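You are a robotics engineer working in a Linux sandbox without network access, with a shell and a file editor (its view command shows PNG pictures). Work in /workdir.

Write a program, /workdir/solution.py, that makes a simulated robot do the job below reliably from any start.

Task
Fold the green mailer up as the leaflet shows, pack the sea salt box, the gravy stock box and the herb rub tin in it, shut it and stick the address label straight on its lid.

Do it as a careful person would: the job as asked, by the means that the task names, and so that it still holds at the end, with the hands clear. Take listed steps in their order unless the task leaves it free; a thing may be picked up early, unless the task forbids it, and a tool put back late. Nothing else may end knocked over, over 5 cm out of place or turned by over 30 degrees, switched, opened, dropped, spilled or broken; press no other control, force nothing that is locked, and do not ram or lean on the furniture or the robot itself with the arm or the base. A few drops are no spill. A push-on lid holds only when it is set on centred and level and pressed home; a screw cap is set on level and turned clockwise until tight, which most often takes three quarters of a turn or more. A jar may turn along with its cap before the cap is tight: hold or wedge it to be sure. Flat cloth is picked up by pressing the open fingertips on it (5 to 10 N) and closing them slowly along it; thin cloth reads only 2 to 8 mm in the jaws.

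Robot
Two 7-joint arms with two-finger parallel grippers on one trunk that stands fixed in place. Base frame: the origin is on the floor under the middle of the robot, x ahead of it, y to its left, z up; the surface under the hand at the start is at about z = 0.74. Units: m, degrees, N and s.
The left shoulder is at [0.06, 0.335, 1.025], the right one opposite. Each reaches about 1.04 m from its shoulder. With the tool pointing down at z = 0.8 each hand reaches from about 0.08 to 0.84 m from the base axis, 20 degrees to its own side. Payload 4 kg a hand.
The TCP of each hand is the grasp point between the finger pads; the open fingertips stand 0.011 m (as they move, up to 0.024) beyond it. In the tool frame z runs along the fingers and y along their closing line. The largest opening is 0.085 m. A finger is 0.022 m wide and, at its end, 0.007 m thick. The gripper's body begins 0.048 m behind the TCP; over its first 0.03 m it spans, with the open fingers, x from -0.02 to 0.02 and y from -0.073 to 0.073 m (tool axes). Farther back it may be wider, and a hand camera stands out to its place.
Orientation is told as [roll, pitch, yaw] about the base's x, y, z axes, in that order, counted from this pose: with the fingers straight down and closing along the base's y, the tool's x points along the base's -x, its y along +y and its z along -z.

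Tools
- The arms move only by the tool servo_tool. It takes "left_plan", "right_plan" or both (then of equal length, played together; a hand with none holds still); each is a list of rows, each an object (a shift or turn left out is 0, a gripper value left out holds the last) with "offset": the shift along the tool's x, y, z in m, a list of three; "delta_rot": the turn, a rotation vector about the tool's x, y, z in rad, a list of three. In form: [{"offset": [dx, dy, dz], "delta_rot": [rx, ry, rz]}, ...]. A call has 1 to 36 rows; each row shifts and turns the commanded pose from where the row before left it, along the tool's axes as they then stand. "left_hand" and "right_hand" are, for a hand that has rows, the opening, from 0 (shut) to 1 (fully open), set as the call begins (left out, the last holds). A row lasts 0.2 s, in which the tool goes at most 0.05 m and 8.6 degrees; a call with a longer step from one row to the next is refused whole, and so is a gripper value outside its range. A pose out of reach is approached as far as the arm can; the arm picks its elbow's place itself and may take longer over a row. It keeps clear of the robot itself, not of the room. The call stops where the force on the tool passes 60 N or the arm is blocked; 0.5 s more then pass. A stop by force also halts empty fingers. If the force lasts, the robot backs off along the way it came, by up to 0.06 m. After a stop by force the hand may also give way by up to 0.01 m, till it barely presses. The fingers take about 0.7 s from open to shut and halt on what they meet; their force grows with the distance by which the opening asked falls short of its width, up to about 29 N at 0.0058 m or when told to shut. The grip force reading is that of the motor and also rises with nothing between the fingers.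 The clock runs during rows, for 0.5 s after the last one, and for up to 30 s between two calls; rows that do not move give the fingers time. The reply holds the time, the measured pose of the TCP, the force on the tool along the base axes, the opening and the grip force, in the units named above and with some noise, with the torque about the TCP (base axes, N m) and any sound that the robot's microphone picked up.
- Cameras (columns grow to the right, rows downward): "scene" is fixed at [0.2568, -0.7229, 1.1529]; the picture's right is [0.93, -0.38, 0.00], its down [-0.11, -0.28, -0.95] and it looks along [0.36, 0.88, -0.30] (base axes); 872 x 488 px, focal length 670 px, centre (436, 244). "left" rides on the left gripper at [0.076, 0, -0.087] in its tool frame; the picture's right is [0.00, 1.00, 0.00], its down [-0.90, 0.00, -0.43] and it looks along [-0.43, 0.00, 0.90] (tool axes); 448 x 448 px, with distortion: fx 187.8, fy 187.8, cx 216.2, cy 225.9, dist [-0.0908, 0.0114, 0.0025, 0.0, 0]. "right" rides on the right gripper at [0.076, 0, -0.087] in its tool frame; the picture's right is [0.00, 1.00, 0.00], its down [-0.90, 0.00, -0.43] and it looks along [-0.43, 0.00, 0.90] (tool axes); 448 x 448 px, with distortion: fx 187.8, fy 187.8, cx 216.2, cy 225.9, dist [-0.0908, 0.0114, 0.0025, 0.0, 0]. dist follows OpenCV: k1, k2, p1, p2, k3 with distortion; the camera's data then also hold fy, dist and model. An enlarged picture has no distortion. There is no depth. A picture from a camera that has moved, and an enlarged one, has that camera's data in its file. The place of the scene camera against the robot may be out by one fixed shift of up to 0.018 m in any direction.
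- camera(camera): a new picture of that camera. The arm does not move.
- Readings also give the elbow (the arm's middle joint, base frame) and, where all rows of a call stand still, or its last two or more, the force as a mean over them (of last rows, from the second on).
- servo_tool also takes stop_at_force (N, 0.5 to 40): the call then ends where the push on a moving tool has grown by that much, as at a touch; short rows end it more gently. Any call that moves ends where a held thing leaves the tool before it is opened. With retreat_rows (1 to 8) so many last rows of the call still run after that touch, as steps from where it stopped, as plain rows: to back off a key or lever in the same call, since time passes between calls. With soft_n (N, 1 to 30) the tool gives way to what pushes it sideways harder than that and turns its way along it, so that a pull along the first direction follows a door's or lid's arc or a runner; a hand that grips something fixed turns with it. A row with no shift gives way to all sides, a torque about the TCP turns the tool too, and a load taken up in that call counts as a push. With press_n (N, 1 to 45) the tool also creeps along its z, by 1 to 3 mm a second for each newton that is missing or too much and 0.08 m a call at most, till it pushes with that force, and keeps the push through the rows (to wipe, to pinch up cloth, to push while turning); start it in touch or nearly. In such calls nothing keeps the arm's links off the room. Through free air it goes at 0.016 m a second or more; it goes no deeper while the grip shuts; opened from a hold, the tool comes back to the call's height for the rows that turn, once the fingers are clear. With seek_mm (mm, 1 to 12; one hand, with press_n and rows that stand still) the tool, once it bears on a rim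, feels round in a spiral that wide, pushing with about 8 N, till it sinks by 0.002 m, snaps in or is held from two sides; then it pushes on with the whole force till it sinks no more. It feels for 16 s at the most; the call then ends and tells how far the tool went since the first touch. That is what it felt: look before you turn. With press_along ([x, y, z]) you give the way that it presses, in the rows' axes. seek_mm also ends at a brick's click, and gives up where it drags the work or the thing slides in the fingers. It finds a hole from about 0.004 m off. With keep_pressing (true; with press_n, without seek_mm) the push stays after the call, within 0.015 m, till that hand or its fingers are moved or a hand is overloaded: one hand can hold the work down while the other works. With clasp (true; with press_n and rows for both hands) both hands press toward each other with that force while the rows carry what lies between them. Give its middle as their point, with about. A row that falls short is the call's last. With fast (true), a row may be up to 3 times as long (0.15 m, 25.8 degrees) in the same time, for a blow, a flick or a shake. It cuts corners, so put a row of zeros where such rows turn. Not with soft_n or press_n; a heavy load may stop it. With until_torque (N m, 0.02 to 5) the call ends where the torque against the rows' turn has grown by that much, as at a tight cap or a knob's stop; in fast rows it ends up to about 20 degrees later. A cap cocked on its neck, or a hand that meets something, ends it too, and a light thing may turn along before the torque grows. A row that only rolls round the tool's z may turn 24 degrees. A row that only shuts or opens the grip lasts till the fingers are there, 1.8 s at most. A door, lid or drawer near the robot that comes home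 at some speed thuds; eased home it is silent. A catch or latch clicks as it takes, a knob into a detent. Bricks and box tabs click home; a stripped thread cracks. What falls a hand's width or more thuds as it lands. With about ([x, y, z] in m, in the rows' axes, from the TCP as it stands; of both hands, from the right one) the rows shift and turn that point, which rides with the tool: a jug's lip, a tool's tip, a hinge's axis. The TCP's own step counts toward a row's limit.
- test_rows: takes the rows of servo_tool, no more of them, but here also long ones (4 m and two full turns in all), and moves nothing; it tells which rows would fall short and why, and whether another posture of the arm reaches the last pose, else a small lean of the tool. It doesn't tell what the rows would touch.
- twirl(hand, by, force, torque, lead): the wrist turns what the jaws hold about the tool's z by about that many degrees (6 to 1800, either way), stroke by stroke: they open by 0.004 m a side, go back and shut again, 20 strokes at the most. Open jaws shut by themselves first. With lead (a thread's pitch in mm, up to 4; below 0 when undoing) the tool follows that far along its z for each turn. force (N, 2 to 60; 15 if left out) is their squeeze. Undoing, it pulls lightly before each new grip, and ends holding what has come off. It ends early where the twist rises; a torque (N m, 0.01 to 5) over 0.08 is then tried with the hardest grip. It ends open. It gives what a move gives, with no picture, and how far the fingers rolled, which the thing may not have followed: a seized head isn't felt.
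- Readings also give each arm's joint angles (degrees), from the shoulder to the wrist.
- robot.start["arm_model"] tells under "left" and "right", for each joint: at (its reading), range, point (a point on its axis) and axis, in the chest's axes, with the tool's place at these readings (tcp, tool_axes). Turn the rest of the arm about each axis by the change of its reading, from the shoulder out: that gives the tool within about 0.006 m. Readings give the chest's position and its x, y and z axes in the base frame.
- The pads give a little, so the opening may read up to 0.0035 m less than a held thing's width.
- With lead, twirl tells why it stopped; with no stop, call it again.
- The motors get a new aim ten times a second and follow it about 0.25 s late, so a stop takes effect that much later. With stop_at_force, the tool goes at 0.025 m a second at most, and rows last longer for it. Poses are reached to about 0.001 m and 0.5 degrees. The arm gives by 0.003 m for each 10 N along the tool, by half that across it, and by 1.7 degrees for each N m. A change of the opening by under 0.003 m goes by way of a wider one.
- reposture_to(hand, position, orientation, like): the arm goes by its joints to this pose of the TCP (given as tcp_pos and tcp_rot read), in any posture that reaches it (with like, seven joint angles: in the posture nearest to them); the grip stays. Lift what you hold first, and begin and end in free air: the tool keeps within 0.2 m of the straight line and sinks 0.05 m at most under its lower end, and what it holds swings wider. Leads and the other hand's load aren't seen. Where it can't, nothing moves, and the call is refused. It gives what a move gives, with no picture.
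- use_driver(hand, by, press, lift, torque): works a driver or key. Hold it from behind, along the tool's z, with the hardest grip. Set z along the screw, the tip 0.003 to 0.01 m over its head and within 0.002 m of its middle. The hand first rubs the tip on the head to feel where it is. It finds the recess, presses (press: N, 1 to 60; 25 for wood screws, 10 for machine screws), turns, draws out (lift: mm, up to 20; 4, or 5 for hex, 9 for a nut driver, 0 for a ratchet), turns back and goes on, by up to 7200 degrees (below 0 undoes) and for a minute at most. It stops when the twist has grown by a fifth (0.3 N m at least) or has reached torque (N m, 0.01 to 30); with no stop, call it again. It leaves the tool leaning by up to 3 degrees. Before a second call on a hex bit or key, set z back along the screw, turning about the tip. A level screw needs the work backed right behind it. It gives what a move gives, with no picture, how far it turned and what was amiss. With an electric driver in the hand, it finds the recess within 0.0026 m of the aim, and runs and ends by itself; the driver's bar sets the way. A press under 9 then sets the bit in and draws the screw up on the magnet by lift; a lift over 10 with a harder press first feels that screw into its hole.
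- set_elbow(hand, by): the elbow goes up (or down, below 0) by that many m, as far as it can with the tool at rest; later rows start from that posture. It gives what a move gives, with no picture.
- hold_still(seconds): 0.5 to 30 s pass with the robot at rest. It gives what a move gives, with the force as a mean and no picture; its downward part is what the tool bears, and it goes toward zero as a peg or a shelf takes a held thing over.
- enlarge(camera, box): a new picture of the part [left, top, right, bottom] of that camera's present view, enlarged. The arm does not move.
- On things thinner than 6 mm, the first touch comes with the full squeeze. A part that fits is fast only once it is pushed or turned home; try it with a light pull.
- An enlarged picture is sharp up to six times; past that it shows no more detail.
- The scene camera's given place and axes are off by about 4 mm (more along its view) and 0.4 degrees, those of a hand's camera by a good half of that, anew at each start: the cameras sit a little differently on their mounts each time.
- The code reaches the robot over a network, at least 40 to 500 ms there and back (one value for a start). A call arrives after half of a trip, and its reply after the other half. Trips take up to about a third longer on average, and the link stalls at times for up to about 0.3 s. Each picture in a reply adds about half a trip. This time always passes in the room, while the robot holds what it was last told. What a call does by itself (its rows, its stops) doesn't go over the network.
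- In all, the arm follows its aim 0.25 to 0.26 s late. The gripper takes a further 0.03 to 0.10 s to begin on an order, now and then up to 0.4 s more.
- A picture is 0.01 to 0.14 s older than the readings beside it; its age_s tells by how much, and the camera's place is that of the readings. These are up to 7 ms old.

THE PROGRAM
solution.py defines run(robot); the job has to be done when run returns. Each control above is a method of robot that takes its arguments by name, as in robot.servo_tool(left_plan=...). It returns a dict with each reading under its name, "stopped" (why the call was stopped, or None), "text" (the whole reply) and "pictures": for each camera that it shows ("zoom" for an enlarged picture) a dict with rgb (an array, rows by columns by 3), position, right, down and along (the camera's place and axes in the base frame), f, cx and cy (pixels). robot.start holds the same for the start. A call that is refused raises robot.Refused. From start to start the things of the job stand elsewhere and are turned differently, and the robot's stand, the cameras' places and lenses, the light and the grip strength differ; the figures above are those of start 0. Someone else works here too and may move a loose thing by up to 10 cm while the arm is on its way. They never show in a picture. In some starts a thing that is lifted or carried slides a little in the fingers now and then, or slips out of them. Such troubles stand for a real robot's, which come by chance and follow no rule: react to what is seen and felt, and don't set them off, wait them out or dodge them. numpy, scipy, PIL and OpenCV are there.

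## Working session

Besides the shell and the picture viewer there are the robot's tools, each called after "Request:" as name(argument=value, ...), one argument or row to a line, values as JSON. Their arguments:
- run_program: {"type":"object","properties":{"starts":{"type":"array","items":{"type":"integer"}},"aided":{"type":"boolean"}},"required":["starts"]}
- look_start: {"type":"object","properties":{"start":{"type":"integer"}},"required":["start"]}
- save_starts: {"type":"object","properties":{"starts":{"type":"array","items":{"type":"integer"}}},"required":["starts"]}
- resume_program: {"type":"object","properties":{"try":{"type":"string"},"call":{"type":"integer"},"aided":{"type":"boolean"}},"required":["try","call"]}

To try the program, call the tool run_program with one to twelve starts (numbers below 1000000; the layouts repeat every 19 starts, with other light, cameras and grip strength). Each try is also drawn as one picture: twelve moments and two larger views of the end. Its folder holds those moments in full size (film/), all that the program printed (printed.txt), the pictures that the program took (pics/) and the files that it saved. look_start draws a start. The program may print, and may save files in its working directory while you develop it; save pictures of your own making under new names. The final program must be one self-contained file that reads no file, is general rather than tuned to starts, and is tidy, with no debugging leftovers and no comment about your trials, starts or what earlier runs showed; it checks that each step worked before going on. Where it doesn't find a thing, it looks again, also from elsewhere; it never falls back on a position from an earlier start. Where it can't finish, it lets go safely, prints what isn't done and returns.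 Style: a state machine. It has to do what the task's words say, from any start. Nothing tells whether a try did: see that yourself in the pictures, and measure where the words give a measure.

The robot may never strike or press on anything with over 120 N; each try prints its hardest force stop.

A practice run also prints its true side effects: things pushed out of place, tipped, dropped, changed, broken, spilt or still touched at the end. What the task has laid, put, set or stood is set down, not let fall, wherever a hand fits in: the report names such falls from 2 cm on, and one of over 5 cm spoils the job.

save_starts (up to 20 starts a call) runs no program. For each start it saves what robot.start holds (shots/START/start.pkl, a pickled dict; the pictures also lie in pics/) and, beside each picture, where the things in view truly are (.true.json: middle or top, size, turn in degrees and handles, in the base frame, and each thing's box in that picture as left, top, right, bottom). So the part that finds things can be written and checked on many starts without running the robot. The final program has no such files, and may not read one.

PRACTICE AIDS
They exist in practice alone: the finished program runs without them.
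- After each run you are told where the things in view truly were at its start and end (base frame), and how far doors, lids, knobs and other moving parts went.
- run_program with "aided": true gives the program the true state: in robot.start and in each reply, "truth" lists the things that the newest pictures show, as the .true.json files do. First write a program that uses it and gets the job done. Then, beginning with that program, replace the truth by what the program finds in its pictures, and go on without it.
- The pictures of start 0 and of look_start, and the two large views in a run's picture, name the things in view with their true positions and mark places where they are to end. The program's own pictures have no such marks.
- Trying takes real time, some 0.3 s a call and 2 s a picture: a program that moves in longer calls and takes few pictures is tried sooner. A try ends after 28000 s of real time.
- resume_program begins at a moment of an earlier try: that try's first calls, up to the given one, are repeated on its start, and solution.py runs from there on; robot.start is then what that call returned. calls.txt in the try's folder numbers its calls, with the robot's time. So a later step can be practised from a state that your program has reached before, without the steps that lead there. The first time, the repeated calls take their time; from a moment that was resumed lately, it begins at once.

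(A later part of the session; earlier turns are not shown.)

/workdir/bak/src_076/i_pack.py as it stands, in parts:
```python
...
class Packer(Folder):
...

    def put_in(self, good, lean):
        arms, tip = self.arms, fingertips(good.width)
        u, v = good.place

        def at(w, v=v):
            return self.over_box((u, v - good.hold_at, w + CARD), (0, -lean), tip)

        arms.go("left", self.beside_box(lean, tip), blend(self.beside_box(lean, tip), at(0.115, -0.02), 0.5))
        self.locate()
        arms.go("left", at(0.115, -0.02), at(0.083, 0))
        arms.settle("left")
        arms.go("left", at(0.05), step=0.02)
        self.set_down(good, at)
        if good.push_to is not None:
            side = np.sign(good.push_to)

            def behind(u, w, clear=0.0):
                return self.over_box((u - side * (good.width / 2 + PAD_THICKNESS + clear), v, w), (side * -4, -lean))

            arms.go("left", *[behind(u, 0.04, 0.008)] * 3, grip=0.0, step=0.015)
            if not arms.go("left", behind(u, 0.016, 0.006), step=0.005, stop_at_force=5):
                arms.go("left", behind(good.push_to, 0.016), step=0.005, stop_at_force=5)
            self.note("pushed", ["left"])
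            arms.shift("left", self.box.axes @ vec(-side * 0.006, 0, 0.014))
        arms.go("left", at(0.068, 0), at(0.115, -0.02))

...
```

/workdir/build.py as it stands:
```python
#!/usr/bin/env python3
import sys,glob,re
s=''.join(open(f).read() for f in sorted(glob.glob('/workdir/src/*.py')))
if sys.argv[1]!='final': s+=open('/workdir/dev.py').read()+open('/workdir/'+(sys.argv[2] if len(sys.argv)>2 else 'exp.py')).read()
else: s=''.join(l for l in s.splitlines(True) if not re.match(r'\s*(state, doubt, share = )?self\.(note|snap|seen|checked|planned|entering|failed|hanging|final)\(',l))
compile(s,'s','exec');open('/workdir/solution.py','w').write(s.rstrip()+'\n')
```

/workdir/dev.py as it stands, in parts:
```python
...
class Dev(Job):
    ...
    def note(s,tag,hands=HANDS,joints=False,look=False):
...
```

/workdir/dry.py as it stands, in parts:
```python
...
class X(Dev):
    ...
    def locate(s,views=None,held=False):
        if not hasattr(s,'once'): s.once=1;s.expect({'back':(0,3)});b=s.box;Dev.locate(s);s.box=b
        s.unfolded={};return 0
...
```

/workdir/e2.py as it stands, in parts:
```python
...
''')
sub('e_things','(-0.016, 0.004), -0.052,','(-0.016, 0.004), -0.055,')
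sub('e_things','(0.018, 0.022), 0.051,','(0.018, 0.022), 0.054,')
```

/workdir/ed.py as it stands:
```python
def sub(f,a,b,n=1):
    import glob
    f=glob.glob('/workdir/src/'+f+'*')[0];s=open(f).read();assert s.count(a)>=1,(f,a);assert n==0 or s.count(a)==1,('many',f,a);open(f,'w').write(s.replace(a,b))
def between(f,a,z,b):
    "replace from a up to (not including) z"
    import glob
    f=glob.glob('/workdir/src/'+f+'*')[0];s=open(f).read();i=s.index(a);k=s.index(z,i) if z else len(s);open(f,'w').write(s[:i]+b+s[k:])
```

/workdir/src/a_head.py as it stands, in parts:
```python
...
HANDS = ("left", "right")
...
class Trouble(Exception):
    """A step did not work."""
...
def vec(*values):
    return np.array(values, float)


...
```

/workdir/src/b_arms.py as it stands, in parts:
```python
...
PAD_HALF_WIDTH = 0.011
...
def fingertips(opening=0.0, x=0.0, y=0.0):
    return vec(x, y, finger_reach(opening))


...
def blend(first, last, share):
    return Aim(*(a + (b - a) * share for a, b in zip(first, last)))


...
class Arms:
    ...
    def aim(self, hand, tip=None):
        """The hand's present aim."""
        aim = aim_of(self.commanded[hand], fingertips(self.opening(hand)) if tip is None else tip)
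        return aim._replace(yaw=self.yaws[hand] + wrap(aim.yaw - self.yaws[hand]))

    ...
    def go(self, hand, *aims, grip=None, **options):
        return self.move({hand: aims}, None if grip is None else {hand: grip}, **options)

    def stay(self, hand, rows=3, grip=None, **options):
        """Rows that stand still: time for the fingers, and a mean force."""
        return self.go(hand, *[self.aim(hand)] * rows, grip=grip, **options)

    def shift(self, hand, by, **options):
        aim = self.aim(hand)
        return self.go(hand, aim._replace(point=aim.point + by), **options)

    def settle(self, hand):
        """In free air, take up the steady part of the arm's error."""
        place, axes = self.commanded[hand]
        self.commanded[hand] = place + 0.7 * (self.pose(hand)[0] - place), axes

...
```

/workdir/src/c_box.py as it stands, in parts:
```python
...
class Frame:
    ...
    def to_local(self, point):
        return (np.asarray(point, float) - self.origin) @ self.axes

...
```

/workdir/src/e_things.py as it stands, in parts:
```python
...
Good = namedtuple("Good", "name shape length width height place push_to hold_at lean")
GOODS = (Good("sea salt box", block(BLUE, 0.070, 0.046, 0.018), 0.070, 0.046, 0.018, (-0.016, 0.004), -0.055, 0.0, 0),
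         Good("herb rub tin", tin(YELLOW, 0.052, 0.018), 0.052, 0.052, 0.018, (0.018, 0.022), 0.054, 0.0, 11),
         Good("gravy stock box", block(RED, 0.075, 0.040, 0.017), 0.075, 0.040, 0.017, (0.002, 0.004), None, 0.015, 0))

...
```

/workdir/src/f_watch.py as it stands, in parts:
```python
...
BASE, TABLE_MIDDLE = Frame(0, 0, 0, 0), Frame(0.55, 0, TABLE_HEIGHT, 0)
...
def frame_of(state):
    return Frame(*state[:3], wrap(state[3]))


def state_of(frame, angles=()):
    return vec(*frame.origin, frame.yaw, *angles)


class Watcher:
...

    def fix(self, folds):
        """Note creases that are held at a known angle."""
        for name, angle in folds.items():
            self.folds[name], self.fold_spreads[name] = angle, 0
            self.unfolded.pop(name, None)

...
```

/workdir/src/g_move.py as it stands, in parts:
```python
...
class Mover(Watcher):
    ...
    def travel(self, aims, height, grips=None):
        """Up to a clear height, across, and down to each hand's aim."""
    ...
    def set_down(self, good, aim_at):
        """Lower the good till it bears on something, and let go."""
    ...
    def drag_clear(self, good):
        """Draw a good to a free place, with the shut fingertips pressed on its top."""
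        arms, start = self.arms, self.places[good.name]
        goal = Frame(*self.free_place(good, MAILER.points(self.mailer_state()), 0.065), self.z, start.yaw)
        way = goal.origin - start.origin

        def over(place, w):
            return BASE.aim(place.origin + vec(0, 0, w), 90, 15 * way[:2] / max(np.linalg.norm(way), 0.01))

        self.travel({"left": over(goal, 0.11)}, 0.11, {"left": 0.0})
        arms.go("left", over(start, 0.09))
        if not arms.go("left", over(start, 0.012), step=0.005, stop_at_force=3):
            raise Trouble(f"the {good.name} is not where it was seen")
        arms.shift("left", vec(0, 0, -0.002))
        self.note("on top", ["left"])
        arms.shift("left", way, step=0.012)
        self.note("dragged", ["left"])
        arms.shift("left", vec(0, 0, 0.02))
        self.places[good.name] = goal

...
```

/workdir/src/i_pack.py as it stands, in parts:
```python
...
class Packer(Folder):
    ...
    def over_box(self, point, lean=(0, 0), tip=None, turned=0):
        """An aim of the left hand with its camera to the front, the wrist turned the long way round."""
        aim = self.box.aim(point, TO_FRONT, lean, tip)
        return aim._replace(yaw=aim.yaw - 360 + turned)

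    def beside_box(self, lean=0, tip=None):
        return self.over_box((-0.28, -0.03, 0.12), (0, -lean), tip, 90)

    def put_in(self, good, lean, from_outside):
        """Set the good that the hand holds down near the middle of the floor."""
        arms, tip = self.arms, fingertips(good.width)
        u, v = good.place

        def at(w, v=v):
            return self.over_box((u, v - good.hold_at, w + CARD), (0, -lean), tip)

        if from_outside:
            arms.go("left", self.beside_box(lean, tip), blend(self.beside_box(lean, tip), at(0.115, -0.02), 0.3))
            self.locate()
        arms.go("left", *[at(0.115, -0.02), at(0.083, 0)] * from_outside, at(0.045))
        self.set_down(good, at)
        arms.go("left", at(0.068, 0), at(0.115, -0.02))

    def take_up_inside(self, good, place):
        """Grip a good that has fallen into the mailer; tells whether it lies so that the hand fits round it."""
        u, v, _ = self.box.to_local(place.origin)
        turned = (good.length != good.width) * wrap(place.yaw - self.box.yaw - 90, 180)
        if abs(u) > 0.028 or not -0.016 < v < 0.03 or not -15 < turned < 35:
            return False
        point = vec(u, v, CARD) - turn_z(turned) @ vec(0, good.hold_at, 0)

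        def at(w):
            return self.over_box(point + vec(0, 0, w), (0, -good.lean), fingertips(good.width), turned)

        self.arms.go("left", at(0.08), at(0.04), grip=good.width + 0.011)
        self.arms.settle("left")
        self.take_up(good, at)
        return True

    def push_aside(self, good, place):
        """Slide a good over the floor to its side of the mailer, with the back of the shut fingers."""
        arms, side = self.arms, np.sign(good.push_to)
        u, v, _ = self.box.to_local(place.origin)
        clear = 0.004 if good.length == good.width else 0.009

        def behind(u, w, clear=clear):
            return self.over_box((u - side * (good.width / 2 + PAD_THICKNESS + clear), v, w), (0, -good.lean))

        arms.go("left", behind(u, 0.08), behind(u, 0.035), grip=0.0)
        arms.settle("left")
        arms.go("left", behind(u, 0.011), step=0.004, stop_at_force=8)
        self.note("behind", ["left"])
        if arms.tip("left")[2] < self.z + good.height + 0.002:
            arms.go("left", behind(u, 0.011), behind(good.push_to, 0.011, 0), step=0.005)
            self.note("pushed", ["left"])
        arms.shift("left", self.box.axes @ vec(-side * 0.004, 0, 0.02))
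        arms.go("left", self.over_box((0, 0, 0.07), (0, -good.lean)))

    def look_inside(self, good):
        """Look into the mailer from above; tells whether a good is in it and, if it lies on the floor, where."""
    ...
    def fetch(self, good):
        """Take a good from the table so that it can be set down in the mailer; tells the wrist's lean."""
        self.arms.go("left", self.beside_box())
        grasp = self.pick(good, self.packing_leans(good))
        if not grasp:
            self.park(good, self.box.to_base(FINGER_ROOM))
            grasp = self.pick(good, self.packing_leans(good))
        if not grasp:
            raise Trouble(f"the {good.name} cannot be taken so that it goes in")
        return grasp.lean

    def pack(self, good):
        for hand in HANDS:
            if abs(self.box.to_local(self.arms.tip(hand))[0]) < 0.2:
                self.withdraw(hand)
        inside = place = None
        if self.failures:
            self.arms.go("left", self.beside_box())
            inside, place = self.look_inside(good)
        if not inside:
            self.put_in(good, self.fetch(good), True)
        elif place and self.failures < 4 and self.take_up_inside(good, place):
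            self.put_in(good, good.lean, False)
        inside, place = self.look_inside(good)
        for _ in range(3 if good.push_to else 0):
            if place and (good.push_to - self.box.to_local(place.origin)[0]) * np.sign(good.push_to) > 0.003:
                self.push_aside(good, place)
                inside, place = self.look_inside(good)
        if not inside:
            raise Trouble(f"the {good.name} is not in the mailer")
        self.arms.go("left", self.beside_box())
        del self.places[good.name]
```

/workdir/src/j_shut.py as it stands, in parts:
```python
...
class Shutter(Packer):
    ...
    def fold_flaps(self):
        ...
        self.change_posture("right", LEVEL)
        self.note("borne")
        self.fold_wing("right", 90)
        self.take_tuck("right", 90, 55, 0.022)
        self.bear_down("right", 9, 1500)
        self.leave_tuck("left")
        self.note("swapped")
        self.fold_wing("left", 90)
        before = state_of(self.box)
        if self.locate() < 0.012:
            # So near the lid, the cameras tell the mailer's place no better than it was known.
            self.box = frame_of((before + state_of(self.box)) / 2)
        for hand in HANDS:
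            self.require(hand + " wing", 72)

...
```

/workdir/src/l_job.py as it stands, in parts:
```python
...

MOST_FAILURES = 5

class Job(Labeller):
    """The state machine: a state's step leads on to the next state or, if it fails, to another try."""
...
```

Request:
resume_program(
  try="076_start213",
  call=223,
  aided=true,
)

```text
start 213: the program ran to its end; ended at 1973 s after 811 calls; force stops 0; side effects: kit herbs was dropped, not set down; herb rub tin was let fall 8 cm into its place; picture: runs/080_start213/film.png
truly, at the start (base frame, m): green mailer middle [0.52, 0.013, 0.741], turned -88.0 degrees; sea salt box middle [0.458, 0.334, 0.749], turned -66.0 degrees; green mailer inside top [0.524, 0.013, 0.743], turned -88.0 degrees; gravy stock box middle [0.584, 0.317, 0.748], turned -162.0 degrees; herb rub tin middle [0.677, 0.42, 0.749], turned -176.0 degrees; address label middle [0.627, -0.317, 0.815], turned -104.0 degrees; green mailer right front ear middle [0.431, -0.112, 0.741], turned to -0.0 degrees (shut 90.0, open 0.0); green mailer front wall middle [0.425, 0.009, 0.741], turned to -0.0 degrees (shut 90.0, open 0.0); green mailer right outer wall middle [0.526, -0.122, 0.741], turned to -0.0 degrees (shut 90.0, open 0.0); green mailer right wall top middle [0.527, -0.162, 0.741], turned to 0.0 degrees (shut 90.0, open 0.0); green mailer left inner wall middle [0.511, 0.227, 0.741], turned to 0.0 degrees (shut 90.0, open 0.0); green mailer right inner wall middle [0.529, -0.201, 0.741], turned to 0.0 degrees (shut 90.0, open 0.0); green mailer right back ear middle [0.619, -0.104, 0.741], turned to 0.0 degrees (shut 90.0, open 0.0); green mailer left wall top middle [0.513, 0.188, 0.741], turned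 to 0.0 degrees (shut 90.0, open 0.0); green mailer back wall middle [0.616, 0.017, 0.741], turned to -0.0 degrees (shut 90.0, open 0.0); green mailer left front ear middle [0.421, 0.13, 0.741], turned to -0.0 degrees (shut 90.0, open 0.0)
truly, at the end (base frame, m): green mailer middle [0.448, 0.05, 0.741], turned -87.0 degrees; gravy stock box middle [0.455, 0.047, 0.751], turned -177.0 degrees; herb rub tin middle [0.473, -0.007, 0.752], turned -73.0 degrees; address label middle [0.627, -0.317, 0.815], turned -104.0 degrees; green mailer right wall top middle [0.453, -0.045, 0.814], turned to 91.6 degrees (shut 90.0, open 0.0); green mailer left wall top middle [0.443, 0.145, 0.815], turned to 80.9 degrees (shut 90.0, open 0.0); green mailer right outer wall middle [0.453, -0.049, 0.778], turned to 89.6 degrees (shut 90.0, open 0.0); green mailer right lid wing middle [0.454, -0.037, 0.785], turned to 90.1 degrees (shut 90.0, open 0.0); green mailer right inner wall middle [0.453, -0.042, 0.778], turned to 87.9 degrees (shut 90.0, open 0.0); green mailer left outer wall middle [0.443, 0.148, 0.778], turned to 89.7 degrees (shut 90.0, open 0.0); green mailer right back ear middle [0.485, -0.044, 0.776], turned to 89.5 degrees (shut 90.0, open 0.0); green mailer left inner wall middle [0.443, 0.141, 0.78], turned to 98.4 degrees (shut 90.0, open 0.0); green mailer left lid wing middle [0.445, 0.137, 0.785], turned to 90.3 degrees (shut 90.0, open 0.0); green mailer lid middle [0.448, 0.05, 0.812], turned to 91.2 degrees (shut 90.0, open 0.0); green mailer front wall middle [0.389, 0.047, 0.778], turned to 89.3 degrees (shut 90.0, open 0.0); green mailer back wall middle [0.506, 0.053, 0.778], turned to 91.0 degrees (shut 90.0, open 0.0)
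truly, parts that move: green mailer right front ear turns from 90 (shut) to 0 (open) degrees: -0 at the start, -0 to 89.5 on the way, 89.5 at the end; green mailer front wall turns from 90 (shut) to 0 (open) degrees: -0 at the start, -0 to 89.7 on the way, 89.3 at the end; green mailer right outer wall turns from 90 (shut) to 0 (open) degrees: -0 at the start, -0 to 90.3 on the way, 89.6 at the end; green mailer right wall top turns from 90 (shut) to 0 (open) degrees: 0 at the start, 0 to 92.8 on the way, 91.6 at the end; green mailer left inner wall turns from 90 (shut) to 0 (open) degrees: 0 at the start, 0 to 99.2 on the way, 98.4 at the end; green mailer right inner wall turns from 90 (shut) to 0 (open) degrees: 0 at the start, 0 to 97.8 on the way, 87.9 at the end; green mailer right back ear turns from 90 (shut) to 0 (open) degrees: 0 at the start, 0 to 90.1 on the way, 89.5 at the end; green mailer left wall top turns from 90 (shut) to 0 (open) degrees: 0 at the start, 0 to 80.9 on the way, 80.9 at the end
Could not pack the sea salt box: test drop.
Could not pack the sea salt box: the sea salt box is not where it was seen.
Could not pack the sea salt box: the sea salt box is not where it was seen.
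Could not pack the sea salt box: the sea salt box slipped out of the hand.
Could not pack the herb rub tin: test drop.
Could not pack the gravy stock box: test drop.
Could not pack the gravy stock box: the gravy stock box slipped out of the hand.
Could not pack the gravy stock box: the gravy stock box slipped out of the hand.
```

```bash
cd /workdir && cut -c1-150 runs/080_start213/log.txt
```

```text
== pack the sea salt box #223 t463 real9
  saw sea s #230 ('[456,404,740]', 121, 'box', '[-352,19]') ('e', '[-1,-1]', np.float64(0.8)) False
  saw sea s #234 ('[456,404,740]', 120, 'box', '[-352,19]') ('e', '[-1,-1]', np.float64(0.3)) False
   gripped #237 l[-351,20,8] F[0,0,0] o46
TROUBLE test drop
   at #241 l[-134,-19,125] F[0,-1,0] o80 [6,26,-21,110,12,46,99] r[241,-22,111] F[0,-1,0] o33 [-17,38,-57,108,39,55,124] box[1,-1,1] y1 t0 B~88 F=90 L
  loc #255 s0.50 n8 e[-1,1],-0.2 moved[1,-1]
== pack the sea salt box #255 t543 real99
  loc #260 s0.59 n8 e[-1,1],-0.2 moved[1,1]
   area 0 #260
  saw sea s #260 None None ([0.401, 0.176, 0.763], True)
  saw sea s #265 None None ([0.401, 0.176, 0.763], True)
   on top #284 l[-128,-36,49] F[0,-2,5] o0
   dragged #285 l[-227,-36,47] F[0,0,-1] o0
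  saw sea s #290 None None ([0.402, 0.189, 0.763], True)
   on top #309 l[-142,-34,49] F[-1,-1,5] o0
   dragged #310 l[-228,-36,46] F[0,0,0] o0
  saw sea s #315 None None ([0.402, 0.19, 0.763], True)
   on top #334 l[-144,-34,49] F[0,0,5] o0
   dragged #335 l[-227,-37,47] F[-1,1,0] o0
  saw sea s #340 None None ([0.403, 0.191, 0.763], True)
   on top #359 l[-145,-36,49] F[-2,-1,6] o0
   dragged #360 l[-229,-36,47] F[0,0,0] o0
  saw sea s #365 None None ([0.403, 0.191, 0.763], True)
   on top #384 l[-145,-34,49] F[-2,-3,5] o0
   dragged #385 l[-228,-39,47] F[-1,0,0] o0
  saw sea s #390 None None ([0.403, 0.191, 0.763], True)
   on top #409 l[-145,-34,49] F[-2,-1,7] o0
   dragged #410 l[-227,-37,46] F[0,0,0] o0
TROUBLE the sea salt box is not where it was seen
   at #412 l[-227,-37,66] F[0,0,-1] o0 [1,26,9,126,-35,34,-52] r[350,-46,304] F[0,0,0] o85 [-17,9,-26,96,4,76,140] box[1,1,1] y0 t0 B=88 F=90 L=-4 lbe
  loc #424 s0.53 n8 e[-1,1],-0.2 moved[1,1]
== pack the sea salt box #424 t828 real409
  loc #429 s0.60 n6 e[-1,1],-0.3 moved[1,1]
   area 0 #429
  saw sea s #429 None None ([0.403, 0.193, 0.763], True)
  saw sea s #434 None None ([0.403, 0.193, 0.763], True)
   on top #453 l[-144,-33,49] F[-1,-1,4] o0
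   dragged #454 l[-228,-36,47] F[0,1,0] o0
  saw sea s #459 None None ([0.403, 0.194, 0.763], True)
   on top #478 l[-146,-35,49] F[-2,-2,6] o0
   dragged #479 l[-226,-38,48] F[0,0,0] o0
  saw sea s #484 None None ([0.404, 0.194, 0.763], True)
   on top #503 l[-145,-32,49] F[0,-1,5] o0
   dragged #504 l[-228,-36,46] F[0,0,0] o0
  saw sea s #509 None None ([0.404, 0.194, 0.763], True)
   on top #528 l[-147,-33,49] F[0,1,4] o0
   dragged #529 l[-226,-38,48] F[1,1,0] o0
  saw sea s #534 None None ([0.405, 0.194, 0.763], True)
   on top #553 l[-148,-34,49] F[-2,-3,5] o0
   dragged #554 l[-228,-38,46] F[0,0,-1] o0
  saw sea s #559 None None ([0.405, 0.194, 0.763], True)
   on top #578 l[-148,-35,48] F[-1,-1,3] o0
   dragged #579 l[-226,-39,48] F[0,-1,0] o0
TROUBLE the sea salt box is not where it was seen
   at #581 l[-225,-39,67] F[0,0,0] o0 [0,25,7,126,-34,34,-54] r[351,-44,304] F[-1,1,1] o85 [-18,9,-26,96,4,76,141] box[1,1,1] y0 t0 B=88 F=90 L=-4 lbe
  loc #593 s0.53 n8 e[-1,1],-0.2 moved[1,1]
== pack the sea salt box #593 t1116 real689
  loc #598 s0.59 n8 e[-1,1],-0.3 moved[1,1]
   area 0 #598
  saw sea s #598 None None ([0.405, 0.194, 0.763], True)
  saw sea s #603 None None ([0.405, 0.194, 0.763], True)
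   on top #622 l[-148,-33,48] F[-1,-1,5] o0
   dragged #623 l[-228,-38,47] F[0,-1,0] o0
  saw sea s #628 ('[408,189,740]', 29, 'box', '[-138,-34]') ('e', '[2,-5]', np.float64(1.5)) False
   on top #633 l[-139,-32,49] F[1,-2,4] o0
   dragged #634 l[-226,-35,47] F[0,0,0] o0
  saw sea s #639 None None ([0.405, 0.222, 0.763], True)
   on top #658 l[-173,-36,49] F[0,-1,5] o0
   dragged #659 l[-228,-37,48] F[0,0,0] o0
  saw sea s #664 None None ([0.405, 0.222, 0.763], True)
   on top #683 l[-171,-35,49] F[-1,-2,6] o0
   dragged #684 l[-226,-38,45] F[0,0,0] o0
  saw sea s #689 ('[397,259,740]', 28, 'box', '[-209,-42]') ('e', '[0,0]', np.float64(0.4)) False
  saw sea s #693 ('[397,258,740]', 28, 'box', '[-208,-42]') ('e', '[0,-1]', np.float64(0.4)) False
   gripped #696 l[-208,-42,8] F[1,1,0] o46
   >> 698 heard: thud
  loc #701 s0.62 n1 e[0,-2],-0.5 moved[1,1]
   >> 702 stopped in row 1 (left hand): the held thing left the tool; the commanded pose is now the measured one
TROUBLE the sea salt box slipped out of the hand
   at #703 l[-204,-27,121] F[1,-1,1] o0 [-24,28,-50,115,28,49,73] r[349,-44,303] F[1,0,-1] o85 [-3,8,-9,96,2,75,144] box[-2,0,1] y0 t0 B=88 F=90 L=-4 
  loc #715 s0.56 n8 e[0,1],-0.2 moved[-2,0]
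== pack the sea salt box #715 t1332 real916
  loc #720 s0.60 n1 e[-1,1],-0.3 moved[1,0]
   area 0 #720
  saw sea s #720 None None ([0.412, 0.246, 0.749], True)
  saw sea s #725 ('[412,246,740]', 64, 'box', '[-196,-27]') ('e', '[0,0]', np.float64(-0.5)) False
   on top #730 l[-196,-28,21] F[-1,-3,6] o0
   dragged #731 l[-225,-37,21] F[3,2,6] o0
  saw sea s #736 ('[401,275,740]', 65, 'box', '[-226,-37]') ('e', '[-1,0]', np.float64(-0.2)) False
  saw sea s #740 ('[401,275,740]', 65, 'box', '[-225,-37]') ('e', '[-1,0]', np.float64(-0.0)) False
   gripped #743 l[-227,-35,8] F[0,0,0] o46
  loc #748 s0.60 n8 e[0,-2],-0.3 moved[1,1]
   down #750 l[-18,3,12] F[0,0,1] o46
  loc #757 s0.60 n1 e[-1,1],-0.3 moved[-2,0]
   area 35 #757
  saw sea s #757 ('[453,67,743]', 3, 'box', '[-15,6]') ('e', '[0,0]', np.float64(0.3)) False
   behind #759 l[24,6,12] F[1,0,-1] o0
   pushed #760 l[-25,6,11] F[1,-1,0] o0
  loc #766 s0.61 n1 e[0,1],-0.3 moved[1,1]
   area 39 #766
  saw sea s #766 ('[452,112,743]', 3, 'box', '[-60,7]') ('e', '[1,0]', np.float64(0.1)) False
== pack the herb rub tin #767 t1422 real1002
  saw herb  #772 ('[677,420,740]', 0, 'box', '[-357,245]') ('e', '[0,0]', np.float64(-4.0)) False
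  saw herb  #776 ('[677,420,740]', 0, 'box', '[-357,245]') ('e', '[0,0]', np.float64(-4.0)) False
   gripped #779 l[-359,244,10] F[0,-1,3] o52
   >> 782 heard: thud
TROUBLE test drop
   at #783 l[19,13,109] F[-1,0,0] o80 [18,38,-37,100,42,49,102] r[282,-21,163] F[0,0,1] o85 [1,22,-18,108,8,52,130] box[1,0,1] y0 t0 B=88 F=90 L=-4 lb
  loc #797 s0.56 n8 e[-1,1],-0.1 moved[1,0]
== pack the herb rub tin #797 t1487 real1060
  loc #802 s0.63 n1 e[-1,1],-0.4 moved[1,1]
   area 28 #802
  saw herb  #802 ('[468,32,743]', 0, 'box', '[21,19]') ('e', '[1,-1]', np.float64(77.0)) False
   gripped #806 l[22,21,11] F[0,-1,0] o51
   down #809 l[19,23,11] F[1,1,1] o51
  loc #816 s0.58 n8 e[-1,1],-0.3 moved[1,0]
   area 30 #816
  saw herb  #816 ('[469,33,743]', 0, 'box', '[20,20]') ('e', '[1,-1]', np.float64(78.0)) False
   behind #818 l[-16,20,11] F[0,0,0] o0
   pushed #819 l[22,20,14] F[0,0,1] o0
  loc #825 s0.61 n1 e[-1,1],-0.3 moved[1,1]
   area 30 #825
  saw herb  #825 ('[474,-7,743]', 0, 'box', '[60,23]') ('e', '[1,-1]', np.float64(74.0)) False
== pack the gravy stock box #826 t1538 real1120
  saw gravy #831 ('[584,316,740]', 18, 'box', '[-258,148]') ('e', '[0,-1]', np.float64(-0.0)) False
  saw gravy #835 ('[584,316,740]', 18, 'box', '[-258,147]') ('e', '[0,-1]', np.float64(-0.3)) False
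   gripped #838 l[-259,163,7] F[0,-1,1] o40
TROUBLE test drop
   at #842 l[-146,-35,128] F[-1,0,-1] o80 [4,23,-22,114,12,45,94] r[279,-21,164] F[1,0,0] o85 [0,22,-19,107,8,52,129] box[1,0,1] y0 t0 B=88 F=90 L=-4 
  loc #856 s0.56 n8 e[-1,1],-0.2 moved[1,0]
== pack the gravy stock box #856 t1594 real1181
  loc #861 s0.63 n1 e[-1,1],-0.4 moved[1,1]
   area 0 #861
  saw gravy #861 None None ([0.414, 0.201, 0.748], True)
  saw gravy #866 None None ([0.414, 0.201, 0.748], True)
   on top #877 l[-150,-27,20] F[-2,0,5] o0
   dragged #878 l[-222,-37,20] F[3,0,7] o0
  saw gravy #883 ('[400,274,740]', 77, 'box', '[-224,-38]') ('e', '[0,0]', np.float64(0.6)) False
  saw gravy #887 ('[400,274,740]', 76, 'box', '[-224,-38]') ('e', '[0,0]', np.float64(0.2)) False
   gripped #890 l[-237,-31,7] F[0,1,1] o40
   >> 892 heard: thud | stopped in row 24 (left hand): the held thing left the tool; the commanded pose is now the measured one
TROUBLE the gravy stock box slipped out of the hand
   at #893 l[-259,-27,117] F[2,0,0] o0 [-13,20,-20,118,10,42,80] r[336,37,263] F[2,1,0] o85 [15,20,12,89,-4,72,-2] box[1,1,1] y0 t0 B~88 F=90 L=-4 lbe
  loc #907 s0.56 n8 e[0,1],-0.2 moved[1,1]
== pack the gravy stock box #907 t1696 real1282
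  loc #912 s0.61 n1 e[0,1],-0.4 moved[1,0]
   area 0 #912
  saw gravy #912 None None ([0.4, 0.339, 0.748], True)
  saw gravy #917 ('[400,340,740]', 118, 'box', '[-290,-35]') ('e', '[0,1]', np.float64(0.5)) False
  saw gravy #921 ('[400,339,740]', 118, 'box', '[-289,-35]') ('e', '[0,0]', np.float64(0.3)) False
   gripped #924 l[-302,-42,8] F[0,1,0] o40
   >> 926 heard: thud
TROUBLE the gravy stock box slipped out of the hand
   at #927 l[-196,-29,120] F[0,-1,-1] o0 [-4,22,-23,116,12,44,88] r[281,-22,164] F[0,0,0] o85 [1,22,-18,108,8,52,130] box[1,0,1] y0 t0 B~88 F=90 L=-4 
  loc #941 s0.54 n8 e[0,0],-0.1 moved[1,0]
== pack the gravy stock box #941 t1771 real1347
  loc #946 s0.61 n1 e[-1,1],-0.4 moved[0,0]
   area 0 #946
  saw gravy #946 None None ([0.411, 0.301, 0.748], True)
  saw gravy #951 ('[411,301,740]', 80, 'box', '[-250,-26]') ('e', '[0,0]', np.float64(0.1)) False
  saw gravy #955 ('[411,301,740]', 80, 'box', '[-250,-26]') ('e', '[0,0]', np.float64(-0.2)) False
   gripped #958 l[-264,-23,9] F[0,0,0] o40
  loc #963 s0.59 n8 e[0,-2],-0.3 moved[1,0]
   down #965 l[1,-8,12] F[0,0,1] o40
  loc #972 s0.60 n1 e[-1,1],-0.3 moved[-2,0]
   area 34 #972
  saw gravy #972 ('[456,47,743]', 3, 'box', '[5,7]') ('e', '[1,-1]', np.float64(0.2)) False
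== fold the lid's flaps #973 t1834 real1408
   rim held #977 l[-279,-31,135] F[0,0,0] o85 r[88,-29,76] F[2,-1,14] o0
  loc #980 s0.60 n8 e[0,-2],-0.4 moved[1,1] T-5/0 rt81/89 ri98/91
   tuck taken #985 l[-61,76,221] F[1,0,0] o3 r[85,-29,76] F[1,-1,12] o0
   rolled #986 l[-61,33,176] F[-1,-1,4] o3 r[85,-29,76] F[1,-1,12] o0
   borne #992 l[-61,36,207] F[-3,0,10] o3 r[199,31,310] F[-1,0,1] o0
   wing pushed #994 l[-61,37,207] F[-2,1,10] o3 r[41,45,137] F[2,-2,0] o0
   wing folded #995 l[-61,37,208] F[-3,0,9] o3 r[212,18,136] F[-1,0,1] o0
   tuck taken #998 l[-61,37,208] F[-1,1,10] o3 r[64,37,207] F[-1,0,0] o3
   swapped #1001 l[-182,33,206] F[0,0,0] o22 r[64,38,207] F[1,1,11] o3
   wing pushed #1003 l[-38,43,136] F[0,-1,0] o0 r[64,38,207] F[1,2,11] o3
   wing folded #1004 l[-209,14,136] F[0,0,0] o0 r[64,38,207] F[1,1,12] o3
  loc #1007 s0.65 n1 e[-1,-1],-0.4 moved[-1,-1] L-0/-1 T54/60 lw88/90 rw92/90 rt81/92! ri98/88!
== shut the lid #1007 t1914 real1536
   rim held #1010 l[-91,-32,88] F[-1,2,12] o0 r[64,39,207] F[1,1,11] o3
   lid 145 #1011 l[-91,-32,88] F[0,3,12] o0 r[64,-62,126] F[0,-4,4] o3
   let go #1014 l[-90,-32,88] F[0,0,12] o0 r[183,-27,172] F[-1,1,0] o22
   astride #1018 l[-90,-32,88] F[-1,1,11] o0 r[0,-20,136] F[0,-1,2] o78
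   tucked #1021 l[-90,-32,88] F[-2,1,12] o0 r[0,-10,128] F[1,-3,4] o50
   lid 165 #1022 l[-90,-32,88] F[-1,0,13] o0 r[0,-25,89] F[-1,-2,2] o50
   opened #1023 l[-90,-32,88] F[-2,0,12] o0 r[1,-38,94] F[1,1,2] o76
   lid 184 #1024 r[1,-43,73] F[-1,0,4] o76
  loc #1031 s0.70 n1 e[0,-2],-0.3 moved[-1,0] B91/91 L87/91 T88/88 lw90/90 rw90/90 rt81/92! ri98/88!
== bring the mailer within reach of the label #1031 t1972 real1627
stopped
```

```bash
cd /workdir && cat > e4.py <<'E'
from ed import *
between('g_','''        way = goal.origin - start.origin
''','''        arms.shift("left", vec(0, 0, -0.002))''','''        way = goal.origin - start.origin
        ahead = way / max(np.linalg.norm(way), 0.01)

        def over(place, w):
            return BASE.aim(place.origin - PAD_HALF_WIDTH * ahead + vec(0, 0, w), 90, 10 * ahead[:2])

        self.travel({"left": over(goal, 0.11)}, 0.11, {"left": 0.0})
        arms.go("left", over(start, 0.09))
        arms.go("left", over(start, 0.012), step=0.005, stop_at_force=3)
        if arms.tip("left")[2] > self.z + 0.06:
            raise Trouble(f"the fingers do not get down to the {good.name}")
''')
between('i_','''        clear = 0.004 if''','''        arms.shift("left", self.box.axes @ vec(-side * 0.004''','''        gap = 0.003 if good.length == good.width else 0.008

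        def behind(u, w, gap=gap):
            return self.over_box((u - side * (good.width / 2 + FINGER_BACK + gap), v, w), (0, -good.lean))

        arms.go("left", behind(u, 0.08), behind(u, 0.035), grip=0.0)
        arms.settle("left")
        arms.go("left", behind(u, 0.013), step=0.004, stop_at_force=8)
        self.note("behind", ["left"])
        if arms.tip("left")[2] < self.z + good.height + 0.002:
            arms.go("left", behind(u, 0.013), behind(good.push_to, 0.013, 0), step=0.005)
            self.note("pushed", ["left"])
''')
sub('i_','''packing

class''','''packing

FINGER_BACK = 0.0105        # from the middle of the shut fingers to where they push a good


class''')
sub('e_things','(-0.016, 0.004), -0.055,','(-0.016, 0.004), -0.057,')
sub('e_things','(0.018, 0.022), 0.054,','(0.019, 0.022), 0.055,')
sub('i_','> 0.003:','> 0.004:')
sub('l_','MOST_FAILURES = 5','MOST_FAILURES = 7')
E
python3 e4.py; cat > exp.py <<'E'
RESUME=('076_start213',223,'pack the sea')
STOP="fold the lid's flaps"
DROPS={'sea salt box':[(-.135,-.02,.117,45),(-.016,.004,.1,0)],'herb rub tin':[(.018,.015,.10,0)],'gravy stock box':[(0.002,-.011,.1,0)]}
def put_in(s,good,lean,outside):
    tip=fingertips(good.width);at=lambda w:s.over_box((good.place[0],-.005-good.hold_at,w),(0,-lean),tip)
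    if outside and DROPS[good.name]:
        u,v,w,t=DROPS[good.name].pop(0)
        s.arms.go('left',s.beside_box(lean,tip),s.over_box((u,min(v,-.02),.117),(0,-lean),tip,t),s.over_box((u,v,w),(0,-lean),tip,t))
        s.arms.stay('left',4,grip=good.width+.012);s.arms.load=None
        raise Trouble('test drop')
    if not outside:
        if good.name[0]=='s': s.arms.go('left',at(.12))
        if good.name[0]=='h': s.arms.go('left',at(.058))
        if good.name[0]=='g': s.arms.go('left',at(.12));outside=True
    Job.put_in(s,good,lean,outside)
Dev.put_in=put_in
E
sed -i 's/self.failures < 4 and/self.failures < 6 and/' src/i_pack.py; ./build.py dev exp.py
```

```text
(no output)
```

Request:
resume_program(
  try="076_start213",
  call=223,
  aided=true,
)

```text
start 213: the program ran to its end; ended at 1021 s after 279 calls; force stops 0; side effects: kit stock was dropped, not set down; kit herbs was dropped, not set down; gravy stock box was let fall 9 cm into its place; herb rub tin was let fall 9 cm into its place; picture: runs/081_start213/film.png
truly, at the start (base frame, m): green mailer middle [0.52, 0.013, 0.741], turned -88.0 degrees; sea salt box middle [0.458, 0.334, 0.749], turned -66.0 degrees; green mailer inside top [0.524, 0.013, 0.743], turned -88.0 degrees; gravy stock box middle [0.584, 0.317, 0.748], turned -162.0 degrees; herb rub tin middle [0.677, 0.42, 0.749], turned -176.0 degrees; address label middle [0.627, -0.317, 0.815], turned -104.0 degrees; green mailer right front ear middle [0.431, -0.112, 0.741], turned to -0.0 degrees (shut 90.0, open 0.0); green mailer front wall middle [0.425, 0.009, 0.741], turned to -0.0 degrees (shut 90.0, open 0.0); green mailer right outer wall middle [0.526, -0.122, 0.741], turned to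 -0.0 degrees (shut 90.0, open 0.0); green mailer right wall top middle [0.527, -0.162, 0.741], turned to 0.0 degrees (shut 90.0, open 0.0); green mailer left inner wall middle [0.511, 0.227, 0.741], turned to 0.0 degrees (shut 90.0, open 0.0); green mailer right inner wall middle [0.529, -0.201, 0.741], turned to 0.0 degrees (shut 90.0, open 0.0); green mailer right back ear middle [0.619, -0.104, 0.741], turned to 0.0 degrees (shut 90.0, open 0.0); green mailer left wall top middle [0.513, 0.188, 0.741], turned to 0.0 degrees (shut 90.0, open 0.0); green mailer back wall middle [0.616, 0.017, 0.741], turned to -0.0 degrees (shut 90.0, open 0.0); green mailer left front ear middle [0.421, 0.13, 0.741], turned to -0.0 degrees (shut 90.0, open 0.0)
truly, at the end (base frame, m): green mailer middle [0.449, 0.052, 0.741], turned -88.0 degrees; sea salt box middle [0.45, 0.111, 0.752], turned 2.0 degrees; green mailer inside top [0.453, 0.052, 0.743], turned -88.0 degrees; gravy stock box middle [0.456, 0.045, 0.751], turned -178.0 degrees; herb rub tin middle [0.474, -0.002, 0.752], turned -74.0 degrees; address label middle [0.627, -0.317, 0.815], turned -104.0 degrees; green mailer left lid wing middle [0.512, 0.168, 0.872], turned to 1.2 degrees (shut 90.0, open 0.0); green mailer left wall top middle [0.446, 0.147, 0.815], turned to 80.2 degrees (shut 90.0, open 0.0); green mailer left outer wall middle [0.446, 0.15, 0.778], turned to 89.7 degrees (shut 90.0, open 0.0); green mailer left inner wall middle [0.446, 0.143, 0.78], turned to 99.2 degrees (shut 90.0, open 0.0); green mailer right lid wing middle [0.521, -0.06, 0.871], turned to -0.0 degrees (shut 90.0, open 0.0); label feeder middle [0.663, -0.326, 0.777], turned -104.0 degrees; green mailer lid middle [0.517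, 0.054, 0.872], turned to -4.4 degrees (shut 90.0, open 0.0); green mailer front wall middle [0.39, 0.05, 0.778], turned to 89.7 degrees (shut 90.0, open 0.0); green mailer tuck flap middle [0.526, 0.054, 0.961], turned to 0.5 degrees (shut 90.0, open 0.0); green mailer back wall middle [0.509, 0.054, 0.778], turned to 88.1 degrees (shut 90.0, open 0.0)
truly, parts that move: green mailer right front ear turns from 90 (shut) to 0 (open) degrees: -0 at the start, -0 to 89.5 on the way, 89.5 at the end; green mailer front wall turns from 90 (shut) to 0 (open) degrees: -0 at the start, -0 to 89.7 on the way, 89.7 at the end; green mailer right outer wall turns from 90 (shut) to 0 (open) degrees: -0 at the start, -0 to 89.7 on the way, 89.7 at the end; green mailer right wall top turns from 90 (shut) to 0 (open) degrees: 0 at the start, 0 to 81.5 on the way, 81.5 at the end; green mailer left inner wall turns from 90 (shut) to 0 (open) degrees: 0 at the start, 0 to 99.2 on the way, 99.2 at the end; green mailer right inner wall turns from 90 (shut) to 0 (open) degrees: 0 at the start, 0 to 97.8 on the way, 97.8 at the end; green mailer right back ear turns from 90 (shut) to 0 (open) degrees: 0 at the start, 0 to 89.5 on the way, 89.5 at the end; green mailer left wall top turns from 90 (shut) to 0 (open) degrees: 0 at the start, 0 to 80.2 on the way, 80.2 at the end
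Could not pack the sea salt box: the sea salt box slipped out of the hand.
Could not pack the sea salt box: the sea salt box slipped out of the hand.
Could not pack the herb rub tin: test drop.
Could not pack the gravy stock box: test drop.
Could not pack the gravy stock box: the gravy stock box slipped out of the hand.
```

```bash
cd /workdir && grep -v "loc #\|   at #\|area" runs/081_start213/log.txt | cut -c1-110
```

```text
== pack the sea salt box #223 t463 real8
  saw sea s #230 ('[456,404,740]', 121, 'box', '[-352,19]') ('e', '[-1,-1]', np.float64(0.9)) False
  saw sea s #234 ('[456,404,740]', 120, 'box', '[-352,19]') ('e', '[-1,-1]', np.float64(0.2)) False
   gripped #237 l[-351,20,8] F[0,0,1] o46
   >> 239 heard: thud | stopped in row 26 (left hand): the held thing left the tool; the commanded pose is now
TROUBLE the sea salt box slipped out of the hand
== pack the sea salt box #254 t535 real88
  saw sea s #259 None None ([0.424, 0.349, 0.749], True)
  saw sea s #264 ('[424,349,740]', 148, 'box', '[-297,-14]') ('e', '[0,0]', np.float64(-1.1)) False
  saw sea s #268 ('[424,347,740]', 149, 'box', '[-296,-13]') ('e', '[0,-2]', np.float64(0.1)) False
   gripped #271 l[-297,-14,8] F[0,-1,0] o46
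   >> 273 heard: thud
TROUBLE the sea salt box slipped out of the hand
== pack the sea salt box #288 t614 real177
  saw sea s #293 None None ([0.421, 0.203, 0.749], True)
  saw sea s #298 ('[421,203,740]', 48, 'box', '[-151,-22]') ('e', '[0,0]', np.float64(-0.3)) False
   on top #303 l[-140,-21,20] F[-1,-1,5] o0
   dragged #304 l[-210,-34,20] F[2,0,4] o0
  saw sea s #309 ('[405,275,740]', 48, 'box', '[-224,-35]') ('e', '[0,1]', np.float64(-0.2)) False
  saw sea s #313 ('[405,275,740]', 48, 'box', '[-223,-35]') ('e', '[0,1]', np.float64(-0.1)) False
   gripped #316 l[-223,-35,8] F[0,0,-1] o46
   down #323 l[-17,2,11] F[0,0,1] o46
  saw sea s #330 ('[453,66,743]', 3, 'box', '[-14,4]') ('e', '[1,0]', np.float64(0.6)) False
   behind #332 l[27,4,12] F[0,0,0] o0
   pushed #333 l[-24,5,13] F[0,0,0] o0
  saw sea s #339 ('[451,111,743]', 2, 'box', '[-58,4]') ('e', '[1,0]', np.float64(0.2)) False
== pack the herb rub tin #340 t708 real280
  saw herb  #345 ('[676,420,740]', 0, 'box', '[-359,241]') ('e', '[-1,0]', np.float64(-4.0)) False
  saw herb  #349 ('[677,420,740]', 0, 'box', '[-359,241]') ('e', '[0,0]', np.float64(-4.0)) False
   gripped #352 l[-359,243,7] F[0,1,0] o52
   >> 355 heard: thud
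TROUBLE test drop
== pack the herb rub tin #370 t773 real343
  saw herb  #375 ('[466,32,743]', 0, 'box', '[21,16]') ('e', '[3,-1]', np.float64(77.0)) False
   gripped #379 l[21,16,11] F[0,0,0] o51
   down #383 l[20,23,11] F[-1,1,0] o51
  saw herb  #390 ('[472,32,743]', 0, 'box', '[21,22]') ('e', '[1,-1]', np.float64(77.0)) False
   behind #392 l[-18,22,14] F[-1,0,0] o0
   pushed #393 l[19,22,13] F[0,0,0] o0
  saw herb  #399 ('[474,-3,743]', 0, 'box', '[56,23]') ('e', '[0,-1]', np.float64(74.0)) False
== pack the gravy stock box #400 t824 real393
  saw gravy #405 ('[584,317,740]', 18, 'box', '[-259,145]') ('e', '[0,0]', np.float64(-0.4)) False
  saw gravy #409 ('[584,316,740]', 18, 'box', '[-258,145]') ('e', '[0,-1]', np.float64(-0.3)) False
   gripped #412 l[-260,158,8] F[0,-1,0] o40
   >> 415 heard: thud
TROUBLE test drop
== pack the gravy stock box #430 t885 real452
  saw gravy #435 ('[445,48,743]', 2, 'box', '[5,-4]') ('e', '[0,-1]', np.float64(0.2)) False
   gripped #439 l[5,-18,12] F[1,1,1] o40
   >> 442 heard: thud | stopped in row 16 (left hand): the held thing left the tool; the commanded pose is now
TROUBLE the gravy stock box slipped out of the hand
== pack the gravy stock box #457 t944 real502
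  saw gravy #462 None None ([0.415, 0.293, 0.748], True)
  saw gravy #467 None None ([0.415, 0.293, 0.748], True)
  saw gravy #477 ('[415,293,740]', 76, 'box', '[-241,-25]') ('e', '[0,0]', np.float64(0.5)) False
  saw gravy #481 ('[415,293,740]', 76, 'box', '[-241,-25]') ('e', '[0,0]', np.float64(0.4)) False
   gripped #484 l[-254,-20,8] F[0,0,1] o40
   down #491 l[5,-8,10] F[0,0,1] o40
  saw gravy #498 ('[456,43,743]', 2, 'box', '[9,7]') ('e', '[0,-2]', np.float64(-0.5)) False
== fold the lid's flaps #499 t1021 real610
stopped
```

```bash
cd /workdir && cat > e5.py <<'E'
from ed import *
between('i_','''    def take_up_inside''','''    def push_aside''','')
sub('i_','''    def put_in(self, good, lean, from_outside):''','''    def put_in(self, good, lean):''')
between('i_','''        if from_outside:''','''        self.set_down(good, at)''','''        arms.go("left", self.beside_box(lean, tip), blend(self.beside_box(lean, tip), at(0.115, -0.02), 0.3))
        self.confirm()
        arms.go("left", at(0.115, -0.02), at(0.083, 0), at(0.045))
''')
between('i_','''        inside = place = None''','''        for _ in range(3 if''','''        self.arms.go("left", self.beside_box())
        inside, place = self.look_inside(good) if self.failures else (False, None)
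        if not inside:
            self.put_in(good, self.fetch(good))
            inside, place = self.look_inside(good)
''')
sub('i_','''        self.arms.go("left", self.beside_box())
        grasp = self.pick''','''        if self.failures:
            self.arms.go("left", self.beside_box())
        grasp = self.pick''')
sub('f_','''    def fix(self''','''    def confirm(self):
        """Find the mailer again where the cameras tell its place no better than it is known."""
        before = state_of(self.box)
        if self.locate() < 0.012:
            self.box = frame_of((before + state_of(self.box)) / 2)

    def fix(self''')
between('j_','''        before = state_of(self.box)''','''        for hand in HANDS:
            self.require''','''        self.confirm()
''')
sub('e_things','(0.002, 0.004), None','(0.0, 0.003), None')
E
python3 e5.py; cat src/i_pack.py | sed -n '8,120p'; : > exp.py; ./build.py dev exp.py; python3 dry.py 5 | tail -5 | cut -c1-200
```

```text
class Packer(Folder):
    """Sets the goods side by side on the mailer's floor."""

    def over_box(self, point, lean=(0, 0), tip=None, turned=0):
        """An aim of the left hand with its camera to the front, the wrist turned the long way round."""
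        aim = self.box.aim(point, TO_FRONT, lean, tip)
        return aim._replace(yaw=aim.yaw - 360 + turned)

    def beside_box(self, lean=0, tip=None):
        return self.over_box((-0.28, -0.03, 0.12), (0, -lean), tip, 90)

    def put_in(self, good, lean):
        """Set the good that the hand holds down near the middle of the floor."""
        arms, tip = self.arms, fingertips(good.width)
        u, v = good.place

        def at(w, v=v):
            return self.over_box((u, v - good.hold_at, w + CARD), (0, -lean), tip)

        arms.go("left", self.beside_box(lean, tip), blend(self.beside_box(lean, tip), at(0.115, -0.02), 0.3))
        self.confirm()
        arms.go("left", at(0.115, -0.02), at(0.083, 0), at(0.045))
        self.set_down(good, at)
        arms.go("left", at(0.068, 0), at(0.115, -0.02))

    def push_aside(self, good, place):
        """Slide a good over the floor to its side of the mailer, with the back of the shut fingers."""
        arms, side = self.arms, np.sign(good.push_to)
        u, v, _ = self.box.to_local(place.origin)
        gap = 0.003 if good.length == good.width else 0.008

        def behind(u, w, gap=gap):
            return self.over_box((u - side * (good.width / 2 + FINGER_BACK + gap), v, w), (0, -good.lean))

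        arms.go("left", behind(u, 0.08), behind(u, 0.035), grip=0.0)
        arms.settle("left")
        arms.go("left", behind(u, 0.013), step=0.004, stop_at_force=8)
        self.note("behind", ["left"])
        if arms.tip("left")[2] < self.z + good.height + 0.002:
            arms.go("left", behind(u, 0.013), behind(good.push_to, 0.013, 0), step=0.005)
            self.note("pushed", ["left"])
        arms.shift("left", self.box.axes @ vec(-side * 0.004, 0, 0.02))
        arms.go("left", self.over_box((0, 0, 0.07), (0, -good.lean)))

    def look_inside(self, good):
        """Look into the mailer from above; tells whether a good is in it and, if it lies on the floor, where."""
        self.arms.go("left", *[self.over_box((0, -0.02, 0.12))] * 2, grip=FULL_OPENING)
        views = self.look()
        self.locate(views)
        chart = self.table.chart
        floor = chart.paint([MAILER.outlines(self.mailer_state())[0]])
        shown = floor * (chart.votes(views[:1], good.shape.colour, self.z + CARD + good.height) > 0)
        area = cv2.morphologyEx(shown, cv2.MORPH_OPEN, np.ones((3, 3))).sum() * chart.cell ** 2
        place = self.find_good(good, views[:1], floor, self.z + CARD)
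        self.note(f"area {area * 1e4:.0f}", [])
        self.seen(good, place)
        return area > 0.6 * good.width * good.height, place

    def fetch(self, good):
        """Take a good from the table so that it can be set down in the mailer; tells the wrist's lean."""
        if self.failures:
            self.arms.go("left", self.beside_box())
        grasp = self.pick(good, self.packing_leans(good))
        if not grasp:
            self.park(good, self.box.to_base(FINGER_ROOM))
            grasp = self.pick(good, self.packing_leans(good))
        if not grasp:
            raise Trouble(f"the {good.name} cannot be taken so that it goes in")
        return grasp.lean

    def pack(self, good):
        for hand in HANDS:
            if abs(self.box.to_local(self.arms.tip(hand))[0]) < 0.2:
                self.withdraw(hand)
        self.arms.go("left", self.beside_box())
        inside, place = self.look_inside(good) if self.failures else (False, None)
        if not inside:
            self.put_in(good, self.fetch(good))
            inside, place = self.look_inside(good)
        for _ in range(3 if good.push_to else 0):
            if place and (good.push_to - self.box.to_local(place.origin)[0]) * np.sign(good.push_to) > 0.004:
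                self.push_aside(good, place)
                inside, place = self.look_inside(good)
        if not inside:
            raise Trouble(f"the {good.name} is not in the mailer")
        self.arms.go("left", self.beside_box())
        del self.places[good.name]
The mailer is folded, packed, shut and labelled.
== find the things #0 t0 real0 == slide the blank to the table's edge #18 t17 real2   plan z0.7400 at [585,111] 117.1 goal [437,120] 35   plan z0.7400 at [524,160] 176.3 goal [437,120] 22   plan z0.74
```

```bash
cd /workdir && cat > e6.py <<'E'
from ed import *
between('i_','''        for _ in range(3 if''','''                self.push_aside''','''        for _ in range(3 if good.push_to else 0):
            if place and 0 < self.box.to_local(place.origin)[0] / good.push_to < 0.93:
''')
E
python3 e6.py; ./build.py dev exp.py; for n in 1 9; do python3 dry.py $n | tail -2 | head -1 | cut -c1-200; done; cp -r src bak/src_082
```

```text
The mailer is folded, packed, shut and labelled.
The mailer is folded, packed, shut and labelled.
```

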